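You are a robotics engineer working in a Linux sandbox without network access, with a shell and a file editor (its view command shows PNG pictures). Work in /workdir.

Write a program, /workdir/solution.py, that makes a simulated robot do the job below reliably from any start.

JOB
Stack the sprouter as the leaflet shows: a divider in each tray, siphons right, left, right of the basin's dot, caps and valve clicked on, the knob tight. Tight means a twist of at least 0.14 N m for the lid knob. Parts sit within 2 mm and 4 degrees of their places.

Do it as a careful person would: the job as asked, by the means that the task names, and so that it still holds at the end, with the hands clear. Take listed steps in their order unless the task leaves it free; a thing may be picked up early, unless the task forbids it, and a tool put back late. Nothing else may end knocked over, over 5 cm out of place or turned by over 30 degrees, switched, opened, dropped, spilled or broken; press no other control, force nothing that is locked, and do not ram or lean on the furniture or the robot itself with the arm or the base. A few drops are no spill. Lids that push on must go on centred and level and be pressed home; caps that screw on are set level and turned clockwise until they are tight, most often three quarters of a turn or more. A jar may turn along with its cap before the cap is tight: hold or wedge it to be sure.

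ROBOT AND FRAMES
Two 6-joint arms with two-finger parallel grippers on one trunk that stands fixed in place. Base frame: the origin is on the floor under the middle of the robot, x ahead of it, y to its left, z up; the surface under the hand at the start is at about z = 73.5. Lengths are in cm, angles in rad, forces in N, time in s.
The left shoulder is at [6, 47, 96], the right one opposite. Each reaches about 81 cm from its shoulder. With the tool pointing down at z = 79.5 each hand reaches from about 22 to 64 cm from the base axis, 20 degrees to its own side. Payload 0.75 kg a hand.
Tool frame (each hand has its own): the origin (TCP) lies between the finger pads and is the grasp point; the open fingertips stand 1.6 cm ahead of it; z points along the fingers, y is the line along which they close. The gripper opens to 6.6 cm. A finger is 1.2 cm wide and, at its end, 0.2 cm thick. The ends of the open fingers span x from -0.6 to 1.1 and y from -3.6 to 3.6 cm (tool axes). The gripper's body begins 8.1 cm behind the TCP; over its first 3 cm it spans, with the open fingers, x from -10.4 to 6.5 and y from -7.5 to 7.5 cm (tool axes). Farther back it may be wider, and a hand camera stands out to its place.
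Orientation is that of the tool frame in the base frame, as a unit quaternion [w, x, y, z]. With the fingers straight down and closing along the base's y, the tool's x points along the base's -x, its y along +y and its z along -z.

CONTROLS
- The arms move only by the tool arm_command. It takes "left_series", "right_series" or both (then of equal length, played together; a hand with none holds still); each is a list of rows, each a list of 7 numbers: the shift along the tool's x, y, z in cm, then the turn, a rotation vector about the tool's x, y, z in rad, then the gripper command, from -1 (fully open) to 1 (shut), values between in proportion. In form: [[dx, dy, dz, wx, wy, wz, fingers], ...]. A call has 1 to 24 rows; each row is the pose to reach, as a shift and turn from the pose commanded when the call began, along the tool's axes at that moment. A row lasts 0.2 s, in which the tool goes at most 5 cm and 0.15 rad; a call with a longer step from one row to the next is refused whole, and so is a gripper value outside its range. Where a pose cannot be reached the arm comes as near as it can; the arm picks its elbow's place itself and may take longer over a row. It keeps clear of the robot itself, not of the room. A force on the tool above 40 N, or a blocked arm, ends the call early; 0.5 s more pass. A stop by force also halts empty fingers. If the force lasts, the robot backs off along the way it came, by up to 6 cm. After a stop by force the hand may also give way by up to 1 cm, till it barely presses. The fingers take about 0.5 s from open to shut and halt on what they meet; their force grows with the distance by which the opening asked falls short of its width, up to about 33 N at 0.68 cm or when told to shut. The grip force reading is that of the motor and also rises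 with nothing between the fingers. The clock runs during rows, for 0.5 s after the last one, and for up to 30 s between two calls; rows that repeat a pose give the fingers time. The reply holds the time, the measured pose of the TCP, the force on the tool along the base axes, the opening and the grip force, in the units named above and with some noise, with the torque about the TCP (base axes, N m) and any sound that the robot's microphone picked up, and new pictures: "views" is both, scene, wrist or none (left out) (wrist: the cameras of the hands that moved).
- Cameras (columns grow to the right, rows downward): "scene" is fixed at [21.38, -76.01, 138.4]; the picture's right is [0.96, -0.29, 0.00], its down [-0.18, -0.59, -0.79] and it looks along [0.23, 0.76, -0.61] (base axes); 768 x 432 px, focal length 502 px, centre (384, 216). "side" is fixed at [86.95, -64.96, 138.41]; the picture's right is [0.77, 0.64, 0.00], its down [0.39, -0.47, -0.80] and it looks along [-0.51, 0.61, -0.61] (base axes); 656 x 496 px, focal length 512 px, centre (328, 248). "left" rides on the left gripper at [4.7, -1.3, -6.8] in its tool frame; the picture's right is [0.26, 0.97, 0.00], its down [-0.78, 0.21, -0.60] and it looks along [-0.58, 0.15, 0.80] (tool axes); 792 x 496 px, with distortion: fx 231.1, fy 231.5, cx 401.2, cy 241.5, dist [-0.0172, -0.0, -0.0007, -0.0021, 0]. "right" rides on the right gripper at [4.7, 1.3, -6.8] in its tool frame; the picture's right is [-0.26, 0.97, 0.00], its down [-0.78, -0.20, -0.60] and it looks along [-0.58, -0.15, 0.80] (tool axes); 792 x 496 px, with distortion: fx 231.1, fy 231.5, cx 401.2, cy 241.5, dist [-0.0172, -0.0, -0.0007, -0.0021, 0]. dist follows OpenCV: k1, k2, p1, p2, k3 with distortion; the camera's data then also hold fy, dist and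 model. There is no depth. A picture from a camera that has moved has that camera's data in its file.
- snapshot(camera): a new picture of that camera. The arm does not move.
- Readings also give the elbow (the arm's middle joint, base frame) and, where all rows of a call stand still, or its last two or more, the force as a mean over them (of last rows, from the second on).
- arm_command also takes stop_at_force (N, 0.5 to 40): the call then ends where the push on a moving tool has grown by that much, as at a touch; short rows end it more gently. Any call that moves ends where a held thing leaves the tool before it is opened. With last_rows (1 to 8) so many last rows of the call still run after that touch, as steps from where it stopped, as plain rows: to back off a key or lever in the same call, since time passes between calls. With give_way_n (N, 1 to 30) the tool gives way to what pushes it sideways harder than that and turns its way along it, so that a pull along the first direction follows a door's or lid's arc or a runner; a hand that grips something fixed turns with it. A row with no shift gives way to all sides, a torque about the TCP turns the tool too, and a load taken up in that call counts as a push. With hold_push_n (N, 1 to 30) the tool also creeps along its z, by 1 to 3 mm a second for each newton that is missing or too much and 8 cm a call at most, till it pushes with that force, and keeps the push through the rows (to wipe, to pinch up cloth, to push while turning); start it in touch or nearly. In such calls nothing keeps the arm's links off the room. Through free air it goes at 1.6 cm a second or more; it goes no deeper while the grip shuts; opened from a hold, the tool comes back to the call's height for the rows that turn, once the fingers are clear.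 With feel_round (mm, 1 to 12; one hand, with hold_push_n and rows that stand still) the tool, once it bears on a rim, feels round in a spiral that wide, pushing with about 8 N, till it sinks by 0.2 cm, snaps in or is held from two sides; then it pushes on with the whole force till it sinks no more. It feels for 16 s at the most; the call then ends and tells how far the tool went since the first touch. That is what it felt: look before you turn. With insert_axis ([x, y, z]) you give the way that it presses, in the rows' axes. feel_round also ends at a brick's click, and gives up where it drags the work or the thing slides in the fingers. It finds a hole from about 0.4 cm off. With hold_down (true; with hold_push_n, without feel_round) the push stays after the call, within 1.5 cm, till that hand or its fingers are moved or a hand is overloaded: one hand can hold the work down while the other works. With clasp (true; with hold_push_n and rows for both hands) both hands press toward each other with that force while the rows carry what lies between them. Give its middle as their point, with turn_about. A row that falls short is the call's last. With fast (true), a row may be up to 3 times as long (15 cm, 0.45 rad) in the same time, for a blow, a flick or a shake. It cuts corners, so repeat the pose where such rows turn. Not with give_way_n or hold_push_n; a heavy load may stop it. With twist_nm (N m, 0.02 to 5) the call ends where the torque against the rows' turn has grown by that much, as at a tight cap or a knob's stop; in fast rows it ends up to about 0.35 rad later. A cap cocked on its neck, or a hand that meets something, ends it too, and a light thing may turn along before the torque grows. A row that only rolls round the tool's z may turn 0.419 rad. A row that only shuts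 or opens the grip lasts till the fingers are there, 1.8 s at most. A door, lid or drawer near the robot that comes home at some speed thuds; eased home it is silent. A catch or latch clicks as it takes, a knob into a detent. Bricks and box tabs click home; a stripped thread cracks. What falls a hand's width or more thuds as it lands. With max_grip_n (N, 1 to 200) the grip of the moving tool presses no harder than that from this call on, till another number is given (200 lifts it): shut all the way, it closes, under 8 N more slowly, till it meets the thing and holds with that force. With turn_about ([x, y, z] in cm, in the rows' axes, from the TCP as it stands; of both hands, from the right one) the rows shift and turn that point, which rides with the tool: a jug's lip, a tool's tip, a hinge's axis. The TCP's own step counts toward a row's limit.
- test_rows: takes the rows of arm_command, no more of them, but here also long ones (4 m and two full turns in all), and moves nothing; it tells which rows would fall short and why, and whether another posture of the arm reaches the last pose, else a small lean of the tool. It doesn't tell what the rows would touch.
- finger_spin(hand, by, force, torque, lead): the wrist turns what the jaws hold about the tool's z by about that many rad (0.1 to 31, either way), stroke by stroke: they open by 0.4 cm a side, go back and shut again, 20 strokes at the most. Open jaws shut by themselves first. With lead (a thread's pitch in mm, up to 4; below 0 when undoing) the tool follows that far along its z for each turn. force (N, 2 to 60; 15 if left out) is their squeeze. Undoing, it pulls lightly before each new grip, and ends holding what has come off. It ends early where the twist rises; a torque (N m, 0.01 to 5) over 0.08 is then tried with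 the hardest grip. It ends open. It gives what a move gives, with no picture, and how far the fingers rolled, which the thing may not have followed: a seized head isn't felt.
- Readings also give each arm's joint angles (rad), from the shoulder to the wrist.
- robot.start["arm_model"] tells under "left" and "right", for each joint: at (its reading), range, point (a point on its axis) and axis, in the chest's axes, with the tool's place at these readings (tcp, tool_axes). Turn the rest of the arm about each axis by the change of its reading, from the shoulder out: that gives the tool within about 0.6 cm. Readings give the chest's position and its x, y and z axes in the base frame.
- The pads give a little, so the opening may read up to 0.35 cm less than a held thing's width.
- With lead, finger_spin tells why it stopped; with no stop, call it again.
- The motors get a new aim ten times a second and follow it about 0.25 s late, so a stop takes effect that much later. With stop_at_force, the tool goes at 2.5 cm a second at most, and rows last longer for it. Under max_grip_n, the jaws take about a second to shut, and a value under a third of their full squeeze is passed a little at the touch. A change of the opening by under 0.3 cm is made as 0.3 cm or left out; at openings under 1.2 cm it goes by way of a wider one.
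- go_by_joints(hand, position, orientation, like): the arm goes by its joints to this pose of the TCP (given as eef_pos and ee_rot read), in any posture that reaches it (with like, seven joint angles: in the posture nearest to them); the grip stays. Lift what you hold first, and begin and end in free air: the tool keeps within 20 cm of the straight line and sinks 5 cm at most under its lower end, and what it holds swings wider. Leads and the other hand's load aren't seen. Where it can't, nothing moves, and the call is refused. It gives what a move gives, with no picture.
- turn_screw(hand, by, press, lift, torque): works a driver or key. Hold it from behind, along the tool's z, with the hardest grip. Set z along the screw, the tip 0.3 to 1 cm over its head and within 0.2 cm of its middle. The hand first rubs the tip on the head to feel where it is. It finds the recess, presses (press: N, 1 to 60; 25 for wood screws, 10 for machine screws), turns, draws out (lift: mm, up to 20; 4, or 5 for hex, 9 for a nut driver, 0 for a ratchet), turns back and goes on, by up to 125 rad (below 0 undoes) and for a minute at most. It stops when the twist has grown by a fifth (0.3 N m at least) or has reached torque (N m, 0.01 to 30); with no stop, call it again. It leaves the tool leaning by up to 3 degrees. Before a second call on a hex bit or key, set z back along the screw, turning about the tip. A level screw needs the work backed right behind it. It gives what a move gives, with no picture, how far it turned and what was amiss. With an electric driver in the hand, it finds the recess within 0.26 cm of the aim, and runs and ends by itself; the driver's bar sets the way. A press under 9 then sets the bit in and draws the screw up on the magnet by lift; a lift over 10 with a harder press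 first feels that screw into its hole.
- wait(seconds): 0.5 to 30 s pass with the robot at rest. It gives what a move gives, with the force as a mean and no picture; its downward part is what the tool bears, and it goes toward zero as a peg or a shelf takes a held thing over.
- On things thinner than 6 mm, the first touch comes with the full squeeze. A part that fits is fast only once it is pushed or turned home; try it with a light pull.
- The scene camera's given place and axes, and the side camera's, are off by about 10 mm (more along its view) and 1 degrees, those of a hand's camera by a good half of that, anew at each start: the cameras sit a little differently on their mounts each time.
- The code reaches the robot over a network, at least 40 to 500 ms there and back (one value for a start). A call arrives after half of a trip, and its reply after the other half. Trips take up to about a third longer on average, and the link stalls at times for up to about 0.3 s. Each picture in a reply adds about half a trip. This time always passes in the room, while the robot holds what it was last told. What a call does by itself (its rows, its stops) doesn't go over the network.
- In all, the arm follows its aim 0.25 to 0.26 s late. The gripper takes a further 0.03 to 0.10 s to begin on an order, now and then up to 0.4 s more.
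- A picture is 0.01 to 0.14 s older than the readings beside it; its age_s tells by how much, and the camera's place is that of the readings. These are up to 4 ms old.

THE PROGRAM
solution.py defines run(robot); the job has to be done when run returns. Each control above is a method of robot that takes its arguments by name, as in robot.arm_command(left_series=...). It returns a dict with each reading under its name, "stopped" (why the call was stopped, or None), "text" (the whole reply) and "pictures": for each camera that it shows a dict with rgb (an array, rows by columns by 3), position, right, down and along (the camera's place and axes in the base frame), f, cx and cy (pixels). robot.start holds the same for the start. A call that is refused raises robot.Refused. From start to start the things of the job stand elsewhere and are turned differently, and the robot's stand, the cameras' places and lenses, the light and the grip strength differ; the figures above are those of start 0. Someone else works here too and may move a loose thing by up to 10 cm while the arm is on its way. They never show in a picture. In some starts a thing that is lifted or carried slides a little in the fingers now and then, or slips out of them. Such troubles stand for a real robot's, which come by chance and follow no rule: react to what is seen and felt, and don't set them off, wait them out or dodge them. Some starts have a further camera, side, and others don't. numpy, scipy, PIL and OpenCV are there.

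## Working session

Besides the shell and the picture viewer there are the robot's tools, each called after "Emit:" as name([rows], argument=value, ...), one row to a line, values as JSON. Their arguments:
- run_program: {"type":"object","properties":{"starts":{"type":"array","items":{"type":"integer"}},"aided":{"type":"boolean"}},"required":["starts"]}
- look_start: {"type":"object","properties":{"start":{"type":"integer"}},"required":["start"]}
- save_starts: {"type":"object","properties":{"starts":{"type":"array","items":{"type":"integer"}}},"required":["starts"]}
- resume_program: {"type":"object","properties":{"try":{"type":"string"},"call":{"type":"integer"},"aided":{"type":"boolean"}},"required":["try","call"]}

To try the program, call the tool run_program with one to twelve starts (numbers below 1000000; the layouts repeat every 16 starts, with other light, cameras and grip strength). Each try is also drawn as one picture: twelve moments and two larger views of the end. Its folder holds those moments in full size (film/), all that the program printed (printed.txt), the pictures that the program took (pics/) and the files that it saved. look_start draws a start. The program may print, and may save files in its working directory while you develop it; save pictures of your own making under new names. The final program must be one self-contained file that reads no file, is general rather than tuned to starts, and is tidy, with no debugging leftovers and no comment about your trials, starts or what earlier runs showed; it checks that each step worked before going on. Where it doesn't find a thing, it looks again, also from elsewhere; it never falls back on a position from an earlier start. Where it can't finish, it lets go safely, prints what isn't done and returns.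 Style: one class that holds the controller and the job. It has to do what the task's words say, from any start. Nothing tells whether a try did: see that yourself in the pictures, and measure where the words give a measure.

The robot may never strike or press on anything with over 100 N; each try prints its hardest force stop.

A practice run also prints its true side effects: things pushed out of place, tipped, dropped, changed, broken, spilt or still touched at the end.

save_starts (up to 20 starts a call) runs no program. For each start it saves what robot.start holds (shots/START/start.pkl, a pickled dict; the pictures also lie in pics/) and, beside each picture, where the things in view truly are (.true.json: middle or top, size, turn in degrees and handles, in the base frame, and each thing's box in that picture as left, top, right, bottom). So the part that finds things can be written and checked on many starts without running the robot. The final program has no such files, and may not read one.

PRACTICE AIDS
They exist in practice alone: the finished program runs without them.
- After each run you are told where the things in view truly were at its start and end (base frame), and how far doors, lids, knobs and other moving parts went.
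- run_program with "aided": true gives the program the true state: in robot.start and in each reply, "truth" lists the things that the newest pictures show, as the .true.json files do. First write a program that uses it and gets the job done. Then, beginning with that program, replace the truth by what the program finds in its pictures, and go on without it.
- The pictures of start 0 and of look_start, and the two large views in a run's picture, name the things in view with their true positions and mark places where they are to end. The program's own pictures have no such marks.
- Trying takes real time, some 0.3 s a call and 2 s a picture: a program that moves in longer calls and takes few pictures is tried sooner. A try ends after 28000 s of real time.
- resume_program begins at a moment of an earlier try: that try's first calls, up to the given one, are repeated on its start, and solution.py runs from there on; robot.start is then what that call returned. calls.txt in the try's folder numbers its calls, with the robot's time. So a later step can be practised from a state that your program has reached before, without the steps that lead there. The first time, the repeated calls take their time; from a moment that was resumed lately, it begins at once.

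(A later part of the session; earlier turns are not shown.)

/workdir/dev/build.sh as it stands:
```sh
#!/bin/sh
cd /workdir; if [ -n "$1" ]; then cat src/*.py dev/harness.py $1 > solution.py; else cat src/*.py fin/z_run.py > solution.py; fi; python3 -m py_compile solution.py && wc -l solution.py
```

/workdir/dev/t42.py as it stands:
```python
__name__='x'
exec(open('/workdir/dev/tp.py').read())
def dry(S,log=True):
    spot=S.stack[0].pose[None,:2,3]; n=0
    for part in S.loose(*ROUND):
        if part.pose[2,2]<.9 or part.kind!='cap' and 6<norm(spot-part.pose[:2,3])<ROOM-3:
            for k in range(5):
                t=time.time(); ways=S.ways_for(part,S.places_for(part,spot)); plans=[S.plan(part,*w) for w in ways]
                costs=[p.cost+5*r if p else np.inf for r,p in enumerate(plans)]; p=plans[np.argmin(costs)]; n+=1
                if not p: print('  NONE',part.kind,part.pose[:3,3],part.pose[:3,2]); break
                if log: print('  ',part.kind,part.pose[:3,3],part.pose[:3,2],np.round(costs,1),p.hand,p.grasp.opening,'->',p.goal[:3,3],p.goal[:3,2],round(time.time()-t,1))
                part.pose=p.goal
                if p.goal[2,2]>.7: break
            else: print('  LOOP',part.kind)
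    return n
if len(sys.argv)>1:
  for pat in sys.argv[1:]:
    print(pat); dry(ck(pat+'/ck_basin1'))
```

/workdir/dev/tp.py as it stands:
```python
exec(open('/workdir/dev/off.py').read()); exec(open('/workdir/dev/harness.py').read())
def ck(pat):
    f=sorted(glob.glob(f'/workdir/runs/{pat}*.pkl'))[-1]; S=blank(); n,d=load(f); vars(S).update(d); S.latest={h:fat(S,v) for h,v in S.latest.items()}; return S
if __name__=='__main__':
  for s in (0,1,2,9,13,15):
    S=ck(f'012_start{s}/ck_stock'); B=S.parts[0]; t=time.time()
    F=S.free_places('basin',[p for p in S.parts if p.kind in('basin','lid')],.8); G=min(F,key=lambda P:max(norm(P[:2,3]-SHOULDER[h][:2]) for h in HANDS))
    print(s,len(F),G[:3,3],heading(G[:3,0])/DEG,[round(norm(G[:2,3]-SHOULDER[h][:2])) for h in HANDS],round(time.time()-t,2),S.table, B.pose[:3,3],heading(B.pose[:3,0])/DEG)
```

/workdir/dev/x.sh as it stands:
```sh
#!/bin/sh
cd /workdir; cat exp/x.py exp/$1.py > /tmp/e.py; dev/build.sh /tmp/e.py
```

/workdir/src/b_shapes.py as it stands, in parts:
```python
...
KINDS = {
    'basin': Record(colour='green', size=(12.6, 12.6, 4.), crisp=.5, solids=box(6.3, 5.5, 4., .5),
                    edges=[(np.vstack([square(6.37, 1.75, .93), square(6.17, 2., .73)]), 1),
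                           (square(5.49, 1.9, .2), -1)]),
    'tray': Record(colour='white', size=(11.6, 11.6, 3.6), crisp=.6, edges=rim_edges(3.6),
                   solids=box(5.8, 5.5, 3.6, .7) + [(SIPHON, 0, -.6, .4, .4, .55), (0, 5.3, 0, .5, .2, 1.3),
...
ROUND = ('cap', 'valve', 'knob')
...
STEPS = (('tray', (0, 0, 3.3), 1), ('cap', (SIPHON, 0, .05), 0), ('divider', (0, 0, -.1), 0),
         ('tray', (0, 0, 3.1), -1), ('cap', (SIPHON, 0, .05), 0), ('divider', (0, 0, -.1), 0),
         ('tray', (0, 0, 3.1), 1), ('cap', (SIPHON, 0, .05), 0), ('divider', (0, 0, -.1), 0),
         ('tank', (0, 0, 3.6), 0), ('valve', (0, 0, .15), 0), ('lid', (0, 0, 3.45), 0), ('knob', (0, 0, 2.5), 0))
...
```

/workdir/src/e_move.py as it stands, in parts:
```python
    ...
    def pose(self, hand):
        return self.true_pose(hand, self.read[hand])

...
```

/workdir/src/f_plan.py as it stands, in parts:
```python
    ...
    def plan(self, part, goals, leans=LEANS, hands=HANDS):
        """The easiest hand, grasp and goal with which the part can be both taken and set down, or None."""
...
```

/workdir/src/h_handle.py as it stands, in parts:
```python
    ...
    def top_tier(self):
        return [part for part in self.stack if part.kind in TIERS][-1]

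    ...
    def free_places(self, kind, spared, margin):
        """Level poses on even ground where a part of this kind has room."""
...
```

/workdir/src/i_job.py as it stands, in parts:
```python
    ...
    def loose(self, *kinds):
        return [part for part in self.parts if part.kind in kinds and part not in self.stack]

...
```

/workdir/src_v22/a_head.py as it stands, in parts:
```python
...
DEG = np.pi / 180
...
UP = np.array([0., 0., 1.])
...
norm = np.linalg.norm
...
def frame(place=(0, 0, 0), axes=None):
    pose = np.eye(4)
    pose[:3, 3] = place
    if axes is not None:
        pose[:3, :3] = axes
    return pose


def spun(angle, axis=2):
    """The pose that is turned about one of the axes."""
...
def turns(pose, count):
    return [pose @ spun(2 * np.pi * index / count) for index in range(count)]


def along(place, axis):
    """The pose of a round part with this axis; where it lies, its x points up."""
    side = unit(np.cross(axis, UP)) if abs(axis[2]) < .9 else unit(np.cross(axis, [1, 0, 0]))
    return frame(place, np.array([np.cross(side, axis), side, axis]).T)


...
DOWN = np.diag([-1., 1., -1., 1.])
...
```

```bash
cd /workdir && export OMP_NUM_THREADS=1 OPENBLAS_NUM_THREADS=1 && cat > dev/t43.py <<'E'
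__name__='x'; import sys; A=sys.argv[1:]; sys.argv=sys.argv[:1]
exec(open('/workdir/dev/t42.py').read())
rng=np.random.default_rng(int(A[0]))
def scatter(S,part,r=10):
    F=[p for p in S.free_places(part.kind,[part],.3) if norm(p[:2,3]-part.pose[:2,3])<r]
    if not F: return
    P=F[rng.integers(len(F))]; size=KINDS[part.kind].size
    if part.kind in ROUND:
        u=rng.random()
        if part.kind=='knob' or u<.3: part.pose=P
        elif u<.9: a=rng.uniform(0,6.3); part.pose=along(P[:3,3]-(size[2]-size[0])/2*UP,spun(a)[:3,0])
        else: part.pose=P@DOWN
    else: part.pose=frame(P[:3,3],part.pose[:3,:3])
def job(S):
    out=[]
    for kind,place,side in STEPS:
        base=S.top_tier()
        goals = turns(base.pose @ frame(place), 12 if kind in ROUND else 2 if kind == 'divider' else 4)
        if side: goals = [max(goals, key=lambda pose: side * pose[:3, 0] @ S.stack[0].pose[:3, 0])]
        part = min(S.loose(kind), key=lambda part: norm(part.pose[:2, 3] - base.pose[:2, 3]))
        p=S.plan(part,goals)
        if not p: print('  NO ADD',kind,part.pose[:3,3],part.pose[:3,2]); part.pose=goals[0]
        else:
            T=p.goal@p.grasp.pose; out.append(f"{kind[0]}{p.hand[0]}{round(np.arccos(-T[2,2])/DEG)}"+(f'({p.cost:.0f})' if p.cost>5 else '')); part.pose=p.goal
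        S.stack.append(part)
    return out
for s in range(16):
    pat=f'022_start{s}' if glob.glob(f'runs/022_start{s}/ck_basin1*') else f'020_start{s}'
    for k in range(int(A[1])):
        S=ck(pat+'/ck_basin1'); S.lost=[]
        if k:
            for p in S.loose(*ROUND): scatter(S,p,6)
            L=[p for p in S.parts if p not in S.stack]; scatter(S,L[rng.integers(len(L))])
        n=dry(S,False); o=job(S); print(s,k,n,' '.join(o),flush=True)
E
timeout 550 python3 dev/t43.py 0 4
```

```text
0 0 4 tl0 cr0 dr0 tl0 cr0 dr0 tl0 cr0 dr0 tl0 vr0 ll12 kr0
0 1 3 tl0 cr0 dr0 tl0 cr0 dr0 tl0 cr0 dr0 tl0 vr0 ll12 kr0
0 2 4 tl0 cr0 dr0 tl0 cr0 dr0 tl0 cr0 dr0 tl0 vr0 ll12 kr0
0 3 8 tl0 cr0 dr0 tl0 cr0 dr0 tl0 cr0 dr0 tl0 vr0 ll12 kr0
1 0 1 tl0 cr0 dr12 tl0 cr12 dr12 tl0 cr0 dr12 tl0 vr12 lr12 kr24
1 1 7 tl0 cr0 dr12 tl0 cr12 dr12 tl0 cr0 dr12 tl0 vr12 lr12 kr24
1 2 6 tl0 cr0 dr12 tl0 cr12 dr12 tl0 cr0 dr12 tl0 vr12 lr12 kr24
1 3 6 tl0 cr0 dr12 tl0 cr12 dr12 tl0 cr0 dr12 tl0 vr12 lr12 kr24
2 0 2 tl0 cr0 dr12 tl0 cr0 dr12 tl0 cr0 dr12 tl0 vr0 lr12 kr0
2 1 7 tl0 cr0 dr12 tl0 cr0 dr12 tl0 cr0 dr12 tl0 vr0 lr12 kr0
2 2 4 tl0 cr0 dr12 tl0 cr0 dr12 tl0 cr0 dr12 tl0 vr0 lr12 kr0
2 3 6 tl0 cr0 dr12 tl0 cr0 dr12 tl0 cr0 dr12 tl0 vr0 lr12 kr0
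3 0 4 tl0 cr0 dr12 tl12 cr0 dr12 tl0 cr0 dr12 tl0 vr0 lr0 kr0
3 1 4 tl0 cr0 dr12 tl12 cr0 dr12 tl0 cr0 dr12 tl0 vr0 lr0 kr0
3 2 2 tl0 cr0 dr12 tl12 cr0 dr12 tl0 cr0 dr12 tl0 vr0 lr0 kr0
3 3 2 tl0 cr0 dr12 tl12 cr0 dr12 tl0 cr0 dr12 tl0 vr0 lr0 kr0
4 0 1 tl0 cr0 dr12 tl0 cr12 dr12 tl0 cr0 dr12 tl0 vr0 lr0 kr12
4 1 6 tl0 cr0 dr12 tl0 cr12 dr12 tl0 cr0 dr12 tl0 vr0 lr0 kr12
4 2 5 tl0 cr0 dr12 tl0 cr12 dr12 tl0 cr0 dr12 tl0 vr0 lr0 kr12
4 3 5 tl0 cr0 dr12 tl0 cr12 dr12 tl0 cr0 dr12 tl0 vr0 lr0 kr12
5 0 4 tl0 cr0 dr12 tl0 cr0 dr12 tl0 cr0 dr12 tl0 vr0 lr0 kr12
5 1 4 tl0 cr0 dr12 tl0 cr0 dr12 tl0 cr0 dr12 tl0 vr0 lr0 kr12
5 2 6 tl0 cr0 dr12 tl0 cr0 dr12 tl0 cr0 dr12 tl0 vr0 lr0 kr12
5 3 3 tl0 cr0 dr12 tl0 cr0 dr12 tl0 cr0 dr12 tl0 vr0 lr0 kr12
6 0 3 tl0 cr0 dr12 tl0 cr0 dr0 tl0 cr0 dr12 tl0 vr0 lr12 kr12
6 1 7 tl0 cr0 dr12 tl0 cr0 dr0 tl0 cr0 dr12 tl0 vr0 lr12 kr12
6 2 5 tl0 cr0 dr12 tl0 cr0 dr0 tl0 cr0 dr12 tl0 vr0 lr12 kr12
6 3 4 tl0 cr0 dr12 tl0 cr0 dr0 tl0 cr0 dr12 tl0 vr0 lr12 kr12
7 0 4 tl0 cr0 dr12 tl0 cr0 dr12 tl0 cr0 dr12 tl0 vr0 lr12 kr12
7 1 5 tl0 cr0 dr12 tl0 cr0 dr12 tl0 cr0 dr12 tl0 vr0 lr12 kr12
7 2 4 tl0 cr0 dr12 tl0 cr0 dr12 tl0 cr0 dr12 tl0 vr0 lr12 kr12
7 3 6 tl0 cr0 dr12 tl0 cr0 dr12 tl0 cr0 dr12 tl0 vr0 lr12 kr12
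8 0 3 tl0 cr0 dr12 tl0 cr12 dr12 tl12 cr12 dr12 tl0 vr12 lr24 kr24
8 1 4 tl0 cr0 dr12 tl0 cr12 dr12 tl12 cr12 dr12 tl0 vr12 lr24 kr24
8 2 5 tl0 cr0 dr12 tl0 cr12 dr12 tl12 cr12 dr12 tl0 vr12 lr24 kr24
8 3 7 tl0 cr0 dr12 tl0 cr12 dr12 tl12 cr12 dr12 tl0 vr12 lr24 kr24
9 0 4 tl0 cr0 dr12 tl0 cr0 dr0 tl0 cr0 dr12 tl0 vr0 lr0 kr0
9 1 4 tl0 cr0 dr12 tl0 cr0 dr0 tl0 cr0 dr12 tl0 vr0 lr24 kr0
9 2 2 tl0 cr0 dr12 tl0 cr0 dr0 tl0 cr0 dr12 tl0 vr0 lr0 kr0
9 3 7 tl0 cr0 dr12 tl0 cr0 dr0 tl0 cr0 dr12 tl0 vr0 lr0 kr0
10 0 3 tl0 cr0 dr12 tl0 cr0 dr12 tl0 cr0 dr12 tl0 vr0 lr0 kr0
10 1 3 tl0 cr0 dr12 tl0 cr0 dr12 tl0 cr0 dr12 tl0 vr0 lr0 kr0
10 2 2 tl0 cr0 dr12 tl0 cr0 dr12 tl0 cr0 dr12 tl0 vr0 lr0 kr0
10 3 2 tl0 cr0 dr12 tl0 cr0 dr12 tl0 cr0 dr12 tl0 vr0 lr0 kr0
11 0 2 tl0 cl12 dr36 tl0 cl24 dr36 tl0 cr12 dr36 tl0 vr24 lr24 kl24
11 1 6 tl0 cr12 dr36 tl0 cr24 dr36 tl0 cr12 dr36 tl0 vr24 lr24 kr24
11 2 6 tl0 cr12 dr36 tl0 cr24 dr36 tl0 cr12 dr36 tl0 vr24 lr24 kr24
11 3 8 tl0 cr12 dr36 tl0 cr24 dr36 tl0 cr12 dr36 tl0 vr24 lr24 kl12
12 0 1 tl0 cr0 dr12 tl0 cr0 dr12 tl0 cr0 dr12 tl0 vr0 lr0 kr0
12 1 7 tl0 cr0 dr12 tl0 cr0 dr12 tl0 cr0 dr12 tl0 vr0 lr0 kr0
12 2 7 tl0 cr0 dr12 tl0 cr0 dr12 tl0 cr0 dr12 tl0 vr0 lr0 kr0
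12 3 5 tl0 cr0 dr12 tl0 cr0 dr12 tl0 cr0 dr12 tl0 vr0 lr0 kr0
13 0 3 tl0 cr0 dr12 tl0 cr12 dr12 tl0 cr0 dr12 tl0 vr12 ll24 kr24
13 1 2 tl0 cr0 dr12 tl0 cr12 dr12 tl0 cr0 dr12 tl0 vr12 ll24 kr24
13 2 2 tl0 cr0 dr12 tl0 cr12 dr12 tl0 cr0 dr12 tl0 vr12 ll24 kr24
13 3 6 tl0 cr0 dr12 tl0 cr12 dr12 tl0 cr0 dr12 tl0 vr12 ll24 kr24
14 0 4 tl0 cr0 dr12 tl0 cr0 dr0 tl0 cr0 dr12 tl0 vr0 lr0 kr0
14 1 3 tl0 cr0 dr12 tl0 cr0 dr0 tl0 cr0 dr12 tl0 vr0 lr0 kr0
14 2 6 tl0 cr0 dr12 tl0 cr0 dr0 tl0 cr0 dr12 tl0 vr0 lr0 kr0
14 3 3 tl0 cr0 dr12 tl0 cr0 dr0 tl0 cr0 dr12 tl0 vr0 lr0 kr0
15 0 5 tl0 cr12 dr12 tl0 cr24 dr12 tl12 cr12 dr24 tl0 vr12 lr24 kr24
15 1 3 tl0 cr12 dr12 tl0 cr24 dr12 tl12 cr12 dr24 tl0 vr12 lr24 kr24
15 2 4 tl12 cr12 dr12 tl0 cr24 dr12 tl12 cr12 dr24 tl0 vr12 lr24 kr24
15 3 4 tl0 cr12 dr12 tl0 cr24 dr12 tl12 cr12 dr24 tl0 vr12 lr24 kr24
```

```bash
cd /workdir && dev/x.sh e11
```

```text
1775 solution.py
```

Emit:
run_program(starts=[22,25,30,31,27,17,24,29,26,16], aided=true)

```text
start 22: the program ran to its end; ended at 877 s after 416 calls; force stops 0; side effects: none; picture: runs/023_start22/film.png
truly, at the start (base frame, cm): sprouter basin middle [50.7, -0.7, 75.5], turned -105.0 degrees; seed tray middle [42.2, 22.6, 76.3], turned -91.0 degrees; tray divider middle [58.0, -38.2, 75.6], turned -90.0 degrees; seed tray middle [41.7, 39.9, 76.3], turned -55.0 degrees; tray divider middle [58.0, -41.7, 75.6], turned -90.0 degrees; seed tray middle [57.2, 22.4, 76.3], turned -91.0 degrees; tray divider middle [58.0, -45.2, 75.6], turned -90.0 degrees; water tank middle [61.9, 43.6, 76.7], turned 90.0 degrees; sprouter lid middle [59.7, -22.7, 76.1], turned -137.0 degrees; siphon cap middle [47.0, -24.7, 75.5], turned -90.0 degrees; siphon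 cap middle [44.0, -28.5, 75.3], turned 99.0 degrees; siphon cap middle [47.0, -34.7, 75.5], turned -90.0 degrees; drip valve middle [34.4, -31.5, 74.5], turned 173.0 degrees; lid knob middle [41.5, -33.9, 75.9], turned 83.0 degrees; sprouter parts board middle [51.5, -34.7, 74.4], turned -90.0 degrees
truly, at the end (base frame, cm): sprouter basin middle [38.7, -4.4, 75.5], turned -90.0 degrees; seed tray middle [38.7, -4.4, 78.8], turned -90.0 degrees; tray divider middle [38.8, -4.4, 78.7], turned 90.0 degrees; seed tray middle [38.8, -4.4, 85.0], turned -91.0 degrees; tray divider middle [38.8, -4.4, 81.8], turned -90.0 degrees; seed tray middle [38.8, -4.4, 81.9], turned 90.0 degrees; tray divider middle [38.9, -4.4, 84.9], turned 89.0 degrees; water tank middle [38.9, -4.5, 88.6], turned -1.0 degrees; sprouter lid middle [38.9, -4.4, 92.0], turned -91.0 degrees; siphon cap middle [38.7, -7.2, 78.6], turned -125.0 degrees; siphon cap middle [38.8, -1.6, 81.7], turned 32.0 degrees; siphon cap middle [38.8, -7.2, 84.8], turned -92.0 degrees; drip valve middle [38.9, -4.5, 88.3], turned -111.0 degrees; lid knob middle [38.9, -4.4, 94.5], turned 52.0 degrees; sprouter parts board middle [49.8, 29.8, 74.0], turned -91.0 degrees; sprouter parts board middle [51.5, -34.7, 74.4], turned -90.0 degrees
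failed

start 25: the program ran to its end; ended at 990 s after 449 calls; force stops 0; side effects: none; picture: runs/023_start25/film.png
truly, at the start (base frame, cm): sprouter basin middle [48.7, 5.0, 75.5], turned -72.0 degrees; seed tray middle [36.6, 25.8, 76.3], turned -95.0 degrees; tray divider middle [53.5, -31.4, 75.6], turned -76.0 degrees; seed tray middle [34.7, 43.7, 76.3], turned 179.0 degrees; tray divider middle [54.3, -34.8, 75.6], turned -76.0 degrees; seed tray middle [51.5, 24.6, 76.3], turned -95.0 degrees; tray divider middle [55.1, -38.2, 75.6], turned -76.0 degrees; water tank middle [56.3, 47.2, 76.6], turned 22.0 degrees; sprouter lid middle [48.8, -13.0, 75.9], turned 41.0 degrees; siphon cap middle [37.7, -20.5, 75.3], turned 6.0 degrees; siphon cap middle [33.7, -23.5, 75.3], turned 35.0 degrees; siphon cap middle [40.8, -32.1, 75.3], turned 53.0 degrees; drip valve middle [26.5, -21.4, 74.5], turned -162.0 degrees; lid knob middle [32.4, -30.1, 75.9], turned 77.0 degrees; sprouter parts board middle [46.3, -29.5, 74.4], turned -76.0 degrees; sprouter parts board middle [44.7, 32.5, 74.0], turned -95.0 degrees
truly, at the end (base frame, cm): sprouter basin middle [33.9, -1.3, 75.5], turned -88.0 degrees; seed tray middle [33.9, -1.3, 78.8], turned -88.0 degrees; tray divider middle [33.9, -1.3, 78.7], turned 92.0 degrees; seed tray middle [34.0, -1.2, 85.0], turned -88.0 degrees; tray divider middle [34.0, -1.2, 81.8], turned -88.0 degrees; seed tray middle [34.0, -1.2, 81.9], turned 92.0 degrees; tray divider middle [34.1, -1.2, 84.9], turned 92.0 degrees; water tank middle [34.1, -1.1, 88.6], turned -88.0 degrees; sprouter lid middle [34.1, -1.1, 92.0], turned -88.0 degrees; siphon cap middle [34.0, -4.1, 78.6], turned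 64.0 degrees; siphon cap middle [34.1, -4.0, 84.8], turned -24.0 degrees; siphon cap middle [33.9, 1.6, 81.7], turned -89.0 degrees; drip valve middle [34.1, -1.1, 88.3], turned -160.0 degrees; lid knob middle [34.1, -1.1, 94.5], turned -162.0 degrees; sprouter parts board middle [44.7, 32.5, 74.0], turned -95.0 degrees; sprouter parts board middle [46.3, -29.5, 74.4], turned -76.0 degrees
Mishap: the cap is not where it was
failed

start 30: the program ran to its end; ended at 1026 s after 468 calls; force stops 0; side effects: none; picture: runs/023_start30/film.png
truly, at the start (base frame, cm): sprouter basin middle [47.8, 4.5, 75.5], turned -82.0 degrees; seed tray middle [38.8, 28.8, 76.3], turned -86.0 degrees; tray divider middle [51.7, -30.7, 75.6], turned -100.0 degrees; seed tray middle [33.5, 50.9, 76.1], turned -174.0 degrees; tray divider middle [51.1, -34.1, 75.6], turned -100.0 degrees; seed tray middle [53.7, 29.8, 76.3], turned -86.0 degrees; tray divider middle [50.6, -37.6, 75.6], turned -100.0 degrees; water tank middle [46.9, 51.7, 76.6], turned -178.0 degrees; sprouter lid middle [53.9, -17.5, 76.1], turned 81.0 degrees; siphon cap middle [43.1, -15.5, 75.5], turned -100.0 degrees; siphon cap middle [42.4, -23.4, 75.3], turned -62.0 degrees; siphon cap middle [41.0, -27.8, 75.3], turned -8.0 degrees; drip valve middle [38.0, -23.1, 75.5], turned 97.0 degrees; lid knob middle [35.4, -32.6, 75.9], turned 151.0 degrees; sprouter parts board middle [45.8, 36.6, 74.0], turned -86.0 degrees; sprouter parts board middle [45.9, -26.1, 74.4], turned -100.0 degrees
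truly, at the end (base frame, cm): sprouter basin middle [34.4, -1.5, 75.5], turned -88.0 degrees; seed tray middle [34.4, -1.5, 78.8], turned -88.0 degrees; tray divider middle [34.5, -1.5, 78.7], turned 92.0 degrees; seed tray middle [34.4, -1.5, 85.0], turned -88.0 degrees; tray divider middle [34.5, -1.5, 81.8], turned -88.0 degrees; seed tray middle [34.5, -1.5, 81.9], turned 92.0 degrees; tray divider middle [34.5, -1.5, 84.9], turned 92.0 degrees; water tank middle [34.4, -1.4, 88.6], turned -88.0 degrees; sprouter lid middle [34.4, -1.4, 92.0], turned 92.0 degrees; siphon cap middle [34.5, -4.3, 78.6], turned -126.0 degrees; siphon cap middle [34.5, -4.3, 84.8], turned -45.0 degrees; siphon cap middle [34.4, 1.3, 81.7], turned -73.0 degrees; drip valve middle [34.4, -1.5, 88.3], turned 98.0 degrees; lid knob middle [34.4, -1.4, 94.5], turned 107.0 degrees; sprouter parts board middle [45.8, 36.6, 74.0], turned -86.0 degrees; sprouter parts board middle [45.9, -26.1, 74.4], turned -100.0 degrees
failed

start 31: the program ran to its end; ended at 1171 s after 533 calls; force stops 0; side effects: none; picture: runs/023_start31/film.png
truly, at the start (base frame, cm): sprouter basin middle [48.5, 3.4, 75.5], turned -98.0 degrees; seed tray middle [37.6, 28.7, 76.3], turned -96.0 degrees; tray divider middle [51.8, -28.8, 75.6], turned -100.0 degrees; seed tray middle [42.7, 47.7, 76.3], turned -88.0 degrees; tray divider middle [51.2, -32.2, 75.6], turned -100.0 degrees; seed tray middle [52.5, 27.0, 76.3], turned -96.0 degrees; tray divider middle [50.6, -35.7, 75.6], turned -100.0 degrees; water tank middle [63.6, 42.3, 76.6], turned 145.0 degrees; sprouter lid middle [57.2, -19.9, 76.1], turned -81.0 degrees; siphon cap middle [43.9, -11.6, 75.3], turned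 142.0 degrees; siphon cap middle [40.4, -20.0, 75.3], turned -22.0 degrees; siphon cap middle [41.6, -23.4, 75.5], turned -100.0 degrees; drip valve middle [30.3, -13.8, 74.9], turned 166.0 degrees; lid knob middle [30.0, -22.9, 74.9], turned 0.0 degrees; sprouter parts board middle [46.0, -24.2, 74.4], turned -100.0 degrees
truly, at the end (base frame, cm): sprouter basin middle [34.0, 0.4, 75.5], turned -88.0 degrees; seed tray middle [34.1, 0.5, 78.8], turned -88.0 degrees; tray divider middle [34.1, 0.5, 78.7], turned -88.0 degrees; seed tray middle [34.1, 0.5, 85.0], turned -88.0 degrees; tray divider middle [34.1, 0.5, 81.8], turned 92.0 degrees; seed tray middle [34.1, 0.5, 81.9], turned 92.0 degrees; tray divider middle [34.1, 0.5, 84.9], turned 92.0 degrees; water tank middle [34.1, 0.5, 88.6], turned 93.0 degrees; sprouter lid middle [34.1, 0.6, 92.0], turned -87.0 degrees; siphon cap middle [34.0, 3.3, 81.7], turned -125.0 degrees; siphon cap middle [34.2, -2.3, 84.8], turned 155.0 degrees; siphon cap middle [34.2, -2.3, 78.6], turned -93.0 degrees; drip valve middle [34.1, 0.5, 88.3], turned 26.0 degrees; lid knob middle [34.1, 0.6, 94.5], turned 122.0 degrees; sprouter parts board middle [45.8, 35.1, 74.0], turned -96.0 degrees; sprouter parts board middle [46.0, -24.2, 74.4], turned -100.0 degrees
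Mishap: the basin is not where it was
failed

start 27: the program ran to its end; ended at 531 s after 201 calls; force stops 0; side effects: none; picture: runs/023_start27/film.png
truly, at the start (base frame, cm): sprouter basin middle [45.1, 12.7, 75.5], turned -108.0 degrees; seed tray middle [38.8, 34.9, 76.3], turned -98.0 degrees; tray divider middle [50.8, -17.5, 75.6], turned -95.0 degrees; seed tray middle [41.9, 52.6, 76.3], turned 69.0 degrees; tray divider middle [50.5, -21.0, 75.6], turned -95.0 degrees; seed tray middle [53.7, 32.9, 76.3], turned -98.0 degrees; tray divider middle [50.2, -24.5, 75.6], turned -95.0 degrees; water tank middle [60.2, 52.6, 76.8], turned -7.0 degrees; sprouter lid middle [55.2, -6.8, 76.1], turned -100.0 degrees; siphon cap middle [41.1, -3.0, 75.5], turned -95.0 degrees; siphon cap middle [40.6, -8.0, 75.5], turned -95.0 degrees; siphon cap middle [40.2, -13.0, 75.5], turned -95.0 degrees; drip valve middle [35.7, -0.6, 75.5], turned -18.0 degrees; lid knob middle [30.7, -13.0, 75.9], turned 127.0 degrees; sprouter parts board middle [44.7, -13.4, 74.4], turned -95.0 degrees; sprouter parts board middle [47.3, 41.1, 74.0], turned -98.0 degrees
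truly, at the end (base frame, cm): sprouter basin middle [34.0, 11.0, 75.5], turned -91.0 degrees; seed tray middle [34.0, 11.0, 78.8], turned -91.0 degrees; tray divider middle [50.8, -17.5, 75.6], turned -95.0 degrees; seed tray middle [41.9, 52.6, 76.3], turned 69.0 degrees; tray divider middle [50.5, -21.0, 75.6], turned -95.0 degrees; seed tray middle [53.7, 32.9, 76.3], turned -98.0 degrees; tray divider middle [50.2, -24.5, 75.6], turned -95.0 degrees; water tank middle [60.2, 52.6, 76.8], turned -7.0 degrees; sprouter lid middle [55.2, -6.8, 76.1], turned -100.0 degrees; siphon cap middle [34.0, 8.2, 78.6], turned -96.0 degrees; siphon cap middle [40.6, -8.0, 75.5], turned -95.0 degrees; siphon cap middle [40.2, -13.0, 75.5], turned -95.0 degrees; drip valve middle [33.7, -21.0, 75.9], turned 79.0 degrees; lid knob middle [30.7, -13.0, 75.9], turned 127.0 degrees; sprouter parts board middle [47.3, 41.1, 74.0], turned -98.0 degrees; napkin middle [63.1, -44.4, 75.7], its own corners [[73.9, -44.6, 74.1], [64.1, -40.8, 73.5], [52.1, -41.8, 73.6], [61.0, -50.2, 73.6]], 16% lying open
Mishap: the basin is not where it was
Mishap: the divider cannot be taken as it seems to lie
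Mishap: the divider cannot be taken as it seems to lie
Mishap: the divider cannot be taken as it seems to lie
Mishap: the divider cannot be taken as it seems to lie
Mishap: the divider cannot be taken as it seems to lie
Mishap: the divider cannot be taken as it seems to lie
Mishap: the divider cannot be taken as it seems to lie
Mishap: the divider cannot be taken as it seems to lie
Mishap: the divider cannot be taken as it seems to lie
Mishap: the divider cannot be taken as it seems to lie
Mishap: the divider cannot be taken as it seems to lie
Mishap: the divider cannot be taken as it seems to lie

start 17: the program ran to its end; ended at 808 s after 381 calls; force stops 0; side effects: none; picture: runs/023_start17/film.png
truly, at the start (base frame, cm): sprouter basin middle [49.1, 14.9, 75.5], turned -78.0 degrees; seed tray middle [40.3, 35.4, 76.3], turned -86.0 degrees; tray divider middle [50.6, -20.5, 75.6], turned -92.0 degrees; seed tray middle [38.4, 51.4, 76.3], turned 87.0 degrees; tray divider middle [50.5, -24.0, 75.6], turned -92.0 degrees; seed tray middle [55.2, 36.5, 76.3], turned -86.0 degrees; tray divider middle [50.4, -27.5, 75.6], turned -92.0 degrees; water tank middle [56.2, 58.8, 76.6], turned 123.0 degrees; sprouter lid middle [49.7, -9.7, 76.1], turned -72.0 degrees; siphon cap middle [40.0, -6.7, 75.5], turned -92.0 degrees; siphon cap middle [39.8, -11.7, 75.5], turned -92.0 degrees; siphon cap middle [39.7, -16.7, 75.5], turned -92.0 degrees; drip valve middle [32.1, -11.7, 75.5], turned 146.0 degrees; lid knob middle [34.2, -17.0, 75.9], turned -3.0 degrees; sprouter parts board middle [47.2, 43.2, 74.0], turned -86.0 degrees; sprouter parts board middle [44.2, -16.9, 74.4], turned -92.0 degrees
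truly, at the end (base frame, cm): sprouter basin middle [33.9, 5.4, 75.5], turned -88.0 degrees; seed tray middle [33.9, 5.5, 78.8], turned -88.0 degrees; tray divider middle [33.9, 5.5, 78.7], turned -88.0 degrees; seed tray middle [33.8, 5.6, 85.0], turned -88.0 degrees; tray divider middle [33.9, 5.5, 81.8], turned -88.0 degrees; seed tray middle [33.9, 5.5, 81.9], turned 92.0 degrees; tray divider middle [33.9, 5.6, 84.9], turned 92.0 degrees; water tank middle [33.8, 5.6, 88.6], turned 2.0 degrees; sprouter lid middle [33.8, 5.6, 92.0], turned -88.0 degrees; siphon cap middle [34.0, 2.7, 78.6], turned -90.0 degrees; siphon cap middle [33.8, 8.3, 81.7], turned -180.0 degrees; siphon cap middle [33.9, 2.8, 84.8], turned 59.0 degrees; drip valve middle [33.8, 5.6, 88.3], turned -107.0 degrees; lid knob middle [33.8, 5.6, 94.5], turned -120.0 degrees; sprouter parts board middle [47.2, 43.2, 74.0], turned -86.0 degrees; sprouter parts board middle [44.2, -16.9, 74.4], turned -92.0 degrees
failed

start 24: the program ran to its end; ended at 931 s after 424 calls; force stops 0; side effects: none; picture: runs/023_start24/film.png
truly, at the start (base frame, cm): sprouter basin middle [52.5, 8.9, 75.5], turned -92.0 degrees; seed tray middle [45.1, 31.4, 76.3], turned -77.0 degrees; tray divider middle [55.4, -22.3, 75.6], turned -86.0 degrees; seed tray middle [41.8, 45.7, 76.3], turned -77.0 degrees; tray divider middle [55.6, -25.8, 75.6], turned -86.0 degrees; seed tray middle [59.7, 34.9, 76.3], turned -77.0 degrees; tray divider middle [55.9, -29.3, 75.6], turned -86.0 degrees; water tank middle [58.4, 54.6, 76.8], turned 153.0 degrees; sprouter lid middle [59.4, -7.0, 76.1], turned 110.0 degrees; siphon cap middle [43.8, -6.8, 75.3], turned 5.0 degrees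; siphon cap middle [43.8, -14.6, 75.5], turned -86.0 degrees; siphon cap middle [44.2, -19.6, 75.5], turned -86.0 degrees; drip valve middle [33.4, -15.8, 75.5], turned -151.0 degrees; lid knob middle [38.6, -19.4, 75.9], turned -112.0 degrees; sprouter parts board middle [48.6, -19.3, 74.4], turned -86.0 degrees; sprouter parts board middle [50.7, 40.3, 74.0], turned -77.0 degrees
truly, at the end (base frame, cm): sprouter basin middle [38.9, 3.9, 75.5], turned -89.0 degrees; seed tray middle [38.9, 3.9, 78.8], turned -89.0 degrees; tray divider middle [39.0, 3.9, 78.7], turned -89.0 degrees; seed tray middle [39.0, 4.0, 85.0], turned -89.0 degrees; tray divider middle [39.0, 4.0, 81.8], turned -89.0 degrees; seed tray middle [39.0, 4.0, 81.9], turned 91.0 degrees; tray divider middle [39.1, 4.0, 84.9], turned -89.0 degrees; water tank middle [39.0, 4.0, 88.6], turned 91.0 degrees; sprouter lid middle [39.0, 4.0, 92.0], turned -179.0 degrees; siphon cap middle [39.1, 1.2, 84.8], turned 178.0 degrees; siphon cap middle [39.0, 1.1, 78.6], turned 6.0 degrees; siphon cap middle [38.9, 6.8, 81.7], turned 66.0 degrees; drip valve middle [39.0, 4.0, 88.3], turned 133.0 degrees; lid knob middle [39.0, 4.0, 94.5], turned 38.0 degrees; sprouter parts board middle [50.7, 40.3, 74.0], turned -77.0 degrees; sprouter parts board middle [48.6, -19.3, 74.4], turned -86.0 degrees
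failed

start 29: the program ran to its end; ended at 3415 s after 953 calls; force stops 0; side effects: none; picture: runs/023_start29/film.png
truly, at the start (base frame, cm): sprouter basin middle [49.2, 14.9, 75.5], turned -93.0 degrees; seed tray middle [38.0, 38.8, 76.3], turned -99.0 degrees; tray divider middle [52.1, -21.2, 75.6], turned -92.0 degrees; seed tray middle [40.4, 61.3, 76.1], turned -158.0 degrees; tray divider middle [52.0, -24.7, 75.6], turned -92.0 degrees; seed tray middle [52.8, 36.4, 76.3], turned -99.0 degrees; tray divider middle [51.9, -28.1, 75.6], turned -92.0 degrees; water tank middle [60.2, 56.1, 76.8], turned -14.0 degrees; sprouter lid middle [52.4, -1.8, 75.9], turned -13.0 degrees; siphon cap middle [41.5, -7.3, 75.5], turned -92.0 degrees; siphon cap middle [41.0, -13.9, 75.3], turned 179.0 degrees; siphon cap middle [41.2, -17.3, 75.5], turned -92.0 degrees; drip valve middle [37.0, -10.2, 75.5], turned 91.0 degrees; lid knob middle [35.6, -25.1, 75.9], turned -89.0 degrees; sprouter parts board middle [45.7, -17.5, 74.4], turned -92.0 degrees; sprouter parts board middle [46.6, 44.8, 74.0], turned -99.0 degrees
truly, at the end (base frame, cm): sprouter basin middle [49.2, 14.9, 75.5], turned -93.0 degrees; seed tray middle [38.0, 38.8, 76.3], turned -99.0 degrees; tray divider middle [52.1, -21.2, 75.6], turned -92.0 degrees; seed tray middle [40.4, 61.3, 76.1], turned -158.0 degrees; tray divider middle [52.0, -24.7, 75.6], turned -92.0 degrees; seed tray middle [52.8, 36.4, 76.3], turned -99.0 degrees; tray divider middle [51.9, -28.1, 75.6], turned -92.0 degrees; water tank middle [60.2, 56.1, 76.8], turned -14.0 degrees; sprouter lid middle [52.4, -1.8, 75.9], turned -13.0 degrees; siphon cap middle [41.5, -7.3,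 75.5], turned -92.0 degrees; siphon cap middle [41.0, -13.9, 75.3], turned 179.0 degrees; siphon cap middle [41.2, -17.3, 75.5], turned -92.0 degrees; drip valve middle [37.0, -10.2, 75.5], turned 91.0 degrees; lid knob middle [35.6, -25.1, 75.9], turned -89.0 degrees; sprouter parts board middle [46.6, 44.8, 74.0], turned -99.0 degrees; sprouter parts board middle [45.7, -17.5, 74.4], turned -92.0 degrees
Mishap: the tray was not found
Mishap: the tray was not found
Mishap: the tray was not found
Mishap: the tray was not found
Mishap: the tray was not found
Mishap: the tray was not found
Mishap: the tray was not found
Mishap: the tray was not found
Mishap: the tray was not found
Mishap: the tray was not found
Mishap: the tray was not found
Mishap: the tray was not found

start 26: the program ran to its end; ended at 910 s after 417 calls; force stops 0; side effects: none; picture: runs/023_start26/film.png
truly, at the start (base frame, cm): sprouter basin middle [48.5, -0.9, 75.5], turned -117.0 degrees; seed tray middle [39.3, 18.7, 76.3], turned -81.0 degrees; tray divider middle [50.0, -36.7, 75.6], turned -92.0 degrees; seed tray middle [39.1, 38.5, 76.3], turned -84.0 degrees; tray divider middle [49.9, -40.2, 75.6], turned -92.0 degrees; seed tray middle [54.1, 21.0, 76.3], turned -81.0 degrees; tray divider middle [49.8, -43.7, 75.6], turned -92.0 degrees; water tank middle [54.7, 37.3, 76.8], turned 124.0 degrees; sprouter lid middle [48.2, -26.6, 76.1], turned -174.0 degrees; siphon cap middle [38.4, -20.5, 75.3], turned 42.0 degrees; siphon cap middle [38.3, -28.3, 75.3], turned -96.0 degrees; siphon cap middle [39.1, -32.9, 75.5], turned -92.0 degrees; drip valve middle [34.4, -20.9, 75.5], turned -44.0 degrees; lid knob middle [29.6, -34.2, 75.9], turned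 85.0 degrees; sprouter parts board middle [43.6, -33.1, 74.4], turned -92.0 degrees; sprouter parts board middle [45.5, 27.1, 74.0], turned -81.0 degrees
truly, at the end (base frame, cm): sprouter basin middle [33.2, -2.2, 75.5], turned -93.0 degrees; seed tray middle [33.2, -2.2, 78.8], turned -93.0 degrees; tray divider middle [33.3, -2.2, 78.7], turned 87.0 degrees; seed tray middle [33.3, -2.1, 85.0], turned -93.0 degrees; tray divider middle [33.3, -2.1, 81.8], turned 87.0 degrees; seed tray middle [33.3, -2.1, 81.9], turned 87.0 degrees; tray divider middle [33.3, -2.0, 84.9], turned 87.0 degrees; water tank middle [33.3, -2.0, 88.6], turned -3.0 degrees; sprouter lid middle [33.3, -2.0, 92.0], turned -92.0 degrees; siphon cap middle [33.1, -4.9, 84.8], turned 71.0 degrees; siphon cap middle [33.1, -5.0, 78.6], turned -149.0 degrees; siphon cap middle [33.4, 0.7, 81.7], turned 55.0 degrees; drip valve middle [33.3, -2.0, 88.3], turned 158.0 degrees; lid knob middle [33.3, -2.0, 94.5], turned -127.0 degrees; sprouter parts board middle [45.5, 27.1, 74.0], turned -81.0 degrees; sprouter parts board middle [43.6, -33.1, 74.4], turned -92.0 degrees
failed

start 16: the program ran to its end; ended at 955 s after 451 calls; force stops 0; side effects: none; picture: runs/023_start16/film.png
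truly, at the start (base frame, cm): sprouter basin middle [49.9, 3.4, 75.5], turned -93.0 degrees; seed tray middle [35.9, 29.8, 76.3], turned -94.0 degrees; tray divider middle [51.9, -33.9, 75.6], turned -94.0 degrees; seed tray middle [35.9, 51.3, 76.2], turned 57.0 degrees; tray divider middle [51.7, -37.3, 75.6], turned -94.0 degrees; seed tray middle [50.8, 28.7, 76.3], turned -94.0 degrees; tray divider middle [51.4, -40.8, 75.6], turned -94.0 degrees; water tank middle [52.0, 43.2, 76.8], turned -94.0 degrees; sprouter lid middle [34.9, 0.1, 75.1], turned 86.0 degrees; siphon cap middle [39.6, -21.3, 75.3], turned 9.0 degrees; siphon cap middle [41.6, -24.6, 75.5], turned -94.0 degrees; siphon cap middle [41.2, -29.6, 75.5], turned -94.0 degrees; drip valve middle [29.5, -20.7, 74.5], turned 15.0 degrees; lid knob middle [35.3, -27.6, 75.9], turned 51.0 degrees; sprouter parts board middle [45.7, -29.9, 74.4], turned -94.0 degrees; sprouter parts board middle [43.9, 36.5, 74.0], turned -94.0 degrees
truly, at the end (base frame, cm): sprouter basin middle [33.9, -2.0, 75.5], turned -89.0 degrees; seed tray middle [33.9, -2.0, 78.8], turned -89.0 degrees; tray divider middle [33.9, -2.0, 78.7], turned 91.0 degrees; seed tray middle [34.0, -2.0, 85.0], turned -89.0 degrees; tray divider middle [34.0, -1.9, 81.8], turned 91.0 degrees; seed tray middle [34.0, -1.9, 81.9], turned 91.0 degrees; tray divider middle [34.1, -1.9, 84.9], turned 91.0 degrees; water tank middle [34.0, -2.0, 88.6], turned -179.0 degrees; sprouter lid middle [34.1, -1.9, 92.0], turned 91.0 degrees; siphon cap middle [34.0, -4.8, 78.6], turned 77.0 degrees; siphon cap middle [33.9, 0.9, 81.7], turned 24.0 degrees; siphon cap middle [34.1, -4.8, 84.8], turned -126.0 degrees; drip valve middle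 [34.0, -2.0, 88.3], turned 105.0 degrees; lid knob middle [34.1, -1.9, 94.5], turned 170.0 degrees; sprouter parts board middle [43.9, 36.5, 74.0], turned -94.0 degrees; sprouter parts board middle [45.7, -29.9, 74.4], turned -94.0 degrees
failed
```

```bash
cd /workdir; tail -8 runs/023_start22/dbg.txt; head -30 runs/023_start29/dbg.txt | cut -c1-220; echo; grep -n "GRAB\|MISHAP\|SEARCH" runs/023_start27/dbg.txt | head -14 | cut -c1-200
```

```text
    ~~~~~~~~~~~~^^
  File "solution.py", line 1604, in tighten
    plan = self.over_knob(knob)
  File "solution.py", line 1576, in over_knob
    grasp, = self.grasps('knob', hand, (0,))
    ^^^^^^
ValueError: too many values to unpack (expected 1)

38 table 73.53503445566649 14 lost ['tray'] sightings 18
42 SEARCH tray False [45.  0.  0.] [0. 0. 1.] [([38.0, 38.8, 76.3], 0), ([40.4, 61.3, 76.1], 6), ([52.8, 36.4, 76.3], 0)]
49 SEARCH tray False [45.  0.  0.] [0. 0. 1.] [([38.0, 38.8, 76.3], 0), ([40.4, 61.3, 76.1], 6), ([52.8, 36.4, 76.3], 0)]
55 SEARCH tray False [45.  0.  0.] [0. 0. 1.] [([38.0, 38.8, 76.3], 0), ([40.4, 61.3, 76.1], 6), ([52.8, 36.4, 76.3], 0)]
61 SEARCH tray False [45.  0.  0.] [0. 0. 1.] [([38.0, 38.8, 76.3], 0), ([40.4, 61.3, 76.1], 6), ([52.8, 36.4, 76.3], 0)]
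68 SEARCH tray False [45.  0.  0.] [0. 0. 1.] [([38.0, 38.8, 76.3], 0), ([40.4, 61.3, 76.1], 6), ([52.8, 36.4, 76.3], 0)]
74 SEARCH tray False [45.  0.  0.] [0. 0. 1.] [([38.0, 38.8, 76.3], 0), ([40.4, 61.3, 76.1], 6), ([52.8, 36.4, 76.3], 0)]
80 SEARCH tray False [45.  0.  0.] [0. 0. 1.] [([38.0, 38.8, 76.3], 0), ([40.4, 61.3, 76.1], 6), ([52.8, 36.4, 76.3], 0)]
87 SEARCH tray False [45.  0.  0.] [0. 0. 1.] [([38.0, 38.8, 76.3], 0), ([40.4, 61.3, 76.1], 6), ([52.8, 36.4, 76.3], 0)]
94 SEARCH tray False [45.  0.  0.] [0. 0. 1.] [([38.0, 38.8, 76.3], 0), ([40.4, 61.3, 76.1], 6), ([52.8, 36.4, 76.3], 0)]
98 SEARCH tray False [45.  0.  0.] [0. 0. 1.] [([38.0, 38.8, 76.3], 0), ([40.4, 61.3, 76.1], 6), ([52.8, 36.4, 76.3], 0)]
104 SEARCH tray False [45.  0.  0.] [0. 0. 1.] [([38.0, 38.8, 76.3], 0), ([40.4, 61.3, 76.1], 6), ([52.8, 36.4, 76.3], 0)]
109 SEARCH tray False [45.  0.  0.] [0. 0. 1.] [([38.0, 38.8, 76.3], 0), ([40.4, 61.3, 76.1], 6), ([52.8, 36.4, 76.3], 0)]
115 SEARCH tray False [45.  0.  0.] [0. 0. 1.] [([38.0, 38.8, 76.3], 0), ([40.4, 61.3, 76.1], 6), ([52.8, 36.4, 76.3], 0)]
115 MISHAP Mishap('the tray was not found')
118 SEARCH tray False [45.  0.  0.] [0. 0. 1.] [([38.0, 38.8, 76.3], 0), ([40.4, 61.3, 76.1], 6), ([52.8, 36.4, 76.3], 0)]
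125 SEARCH tray False [45.  0.  0.] [0. 0. 1.] [([38.0, 38.8, 76.3], 0), ([40.4, 61.3, 76.1], 6), ([52.8, 36.4, 76.3], 0)]
131 SEARCH tray False [45.  0.  0.] [0. 0. 1.] [([38.0, 38.8, 76.3], 0), ([40.4, 61.3, 76.1], 6), ([52.8, 36.4, 76.3], 0)]
137 SEARCH tray False [45.  0.  0.] [0. 0. 1.] [([38.0, 38.8, 76.3], 0), ([40.4, 61.3, 76.1], 6), ([52.8, 36.4, 76.3], 0)]
144 SEARCH tray False [45.  0.  0.] [0. 0. 1.] [([38.0, 38.8, 76.3], 0), ([40.4, 61.3, 76.1], 6), ([52.8, 36.4, 76.3], 0)]
150 SEARCH tray False [45.  0.  0.] [0. 0. 1.] [([38.0, 38.8, 76.3], 0), ([40.4, 61.3, 76.1], 6), ([52.8, 36.4, 76.3], 0)]
156 SEARCH tray False [45.  0.  0.] [0. 0. 1.] [([38.0, 38.8, 76.3], 0), ([40.4, 61.3, 76.1], 6), ([52.8, 36.4, 76.3], 0)]
163 SEARCH tray False [45.  0.  0.] [0. 0. 1.] [([38.0, 38.8, 76.3], 0), ([40.4, 61.3, 76.1], 6), ([52.8, 36.4, 76.3], 0)]
170 SEARCH tray False [45.  0.  0.] [0. 0. 1.] [([38.0, 38.8, 76.3], 0), ([40.4, 61.3, 76.1], 6), ([52.8, 36.4, 76.3], 0)]
174 SEARCH tray False [45.  0.  0.] [0. 0. 1.] [([38.0, 38.8, 76.3], 0), ([40.4, 61.3, 76.1], 6), ([52.8, 36.4, 76.3], 0)]
180 SEARCH tray False [45.  0.  0.] [0. 0. 1.] [([38.0, 38.8, 76.3], 0), ([40.4, 61.3, 76.1], 6), ([52.8, 36.4, 76.3], 0)]
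185 SEARCH tray False [45.  0.  0.] [0. 0. 1.] [([38.0, 38.8, 76.3], 0), ([40.4, 61.3, 76.1], 6), ([52.8, 36.4, 76.3], 0)]
191 SEARCH tray False [45.  0.  0.] [0. 0. 1.] [([38.0, 38.8, 76.3], 0), ([40.4, 61.3, 76.1], 6), ([52.8, 36.4, 76.3], 0)]
191 MISHAP Mishap('the tray was not found')
194 SEARCH tray False [45.  0.  0.] [0. 0. 1.] [([38.0, 38.8, 76.3], 0), ([40.4, 61.3, 76.1], 6), ([52.8, 36.4, 76.3], 0)]

3:43 GRAB basin left [45.3 12.6 75.5] lean 0 to [33.6 10.  75.6]
5:45 MISHAP Mishap('the basin is not where it was')
7:50 SEARCH basin True [38.5 18.1 75.6] [ 0.   -0.01  1.  ] [([38.3, 18.2, 75.5], 0)]
9:52 GRAB basin left [38.5 18.  75.5] lean 0 to [33.6 10.  75.6]
16:69 GRAB valve right [35.7 -0.6 75.6] lean 0 to [35.2 -7.6 75.6]
24:86 GRAB valve right [35.2 -7.6 75.5] lean 45 to [ 33.6 -21.2  76. ]
31:103 GRAB tray left [39.1 34.8 76.4] lean 0 to [34.1 10.9 78.8]
45:122 GRAB cap left [41.1 -3.  75.4] lean 12 to [34.1  8.2 79. ]
68:154 MISHAP Mishap('the divider cannot be taken as it seems to lie')
70:158 SEARCH divider True [ 50.6 -17.7  75.7] [-0.01 -0.    1.  ] [([50.8, -17.5, 75.6], 0), ([50.5, -21.0, 75.6], 0), ([50.2, -24.5, 75.6], 0)]
71:158 MISHAP Mishap('the divider cannot be taken as it seems to lie')
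73:162 SEARCH divider True [ 50.6 -17.7  75.7] [-0.01 -0.    1.  ] [([50.8, -17.5, 75.6], 0), ([50.5, -21.0, 75.6], 0), ([50.2, -24.5, 75.6], 0)]
74:162 MISHAP Mishap('the divider cannot be taken as it seems to lie')
76:166 SEARCH divider True [ 50.6 -17.7  75.6] [-0.01 -0.    1.  ] [([50.8, -17.5, 75.6], 0), ([50.5, -21.0, 75.6], 0), ([50.2, -24.5, 75.6], 0)]
```

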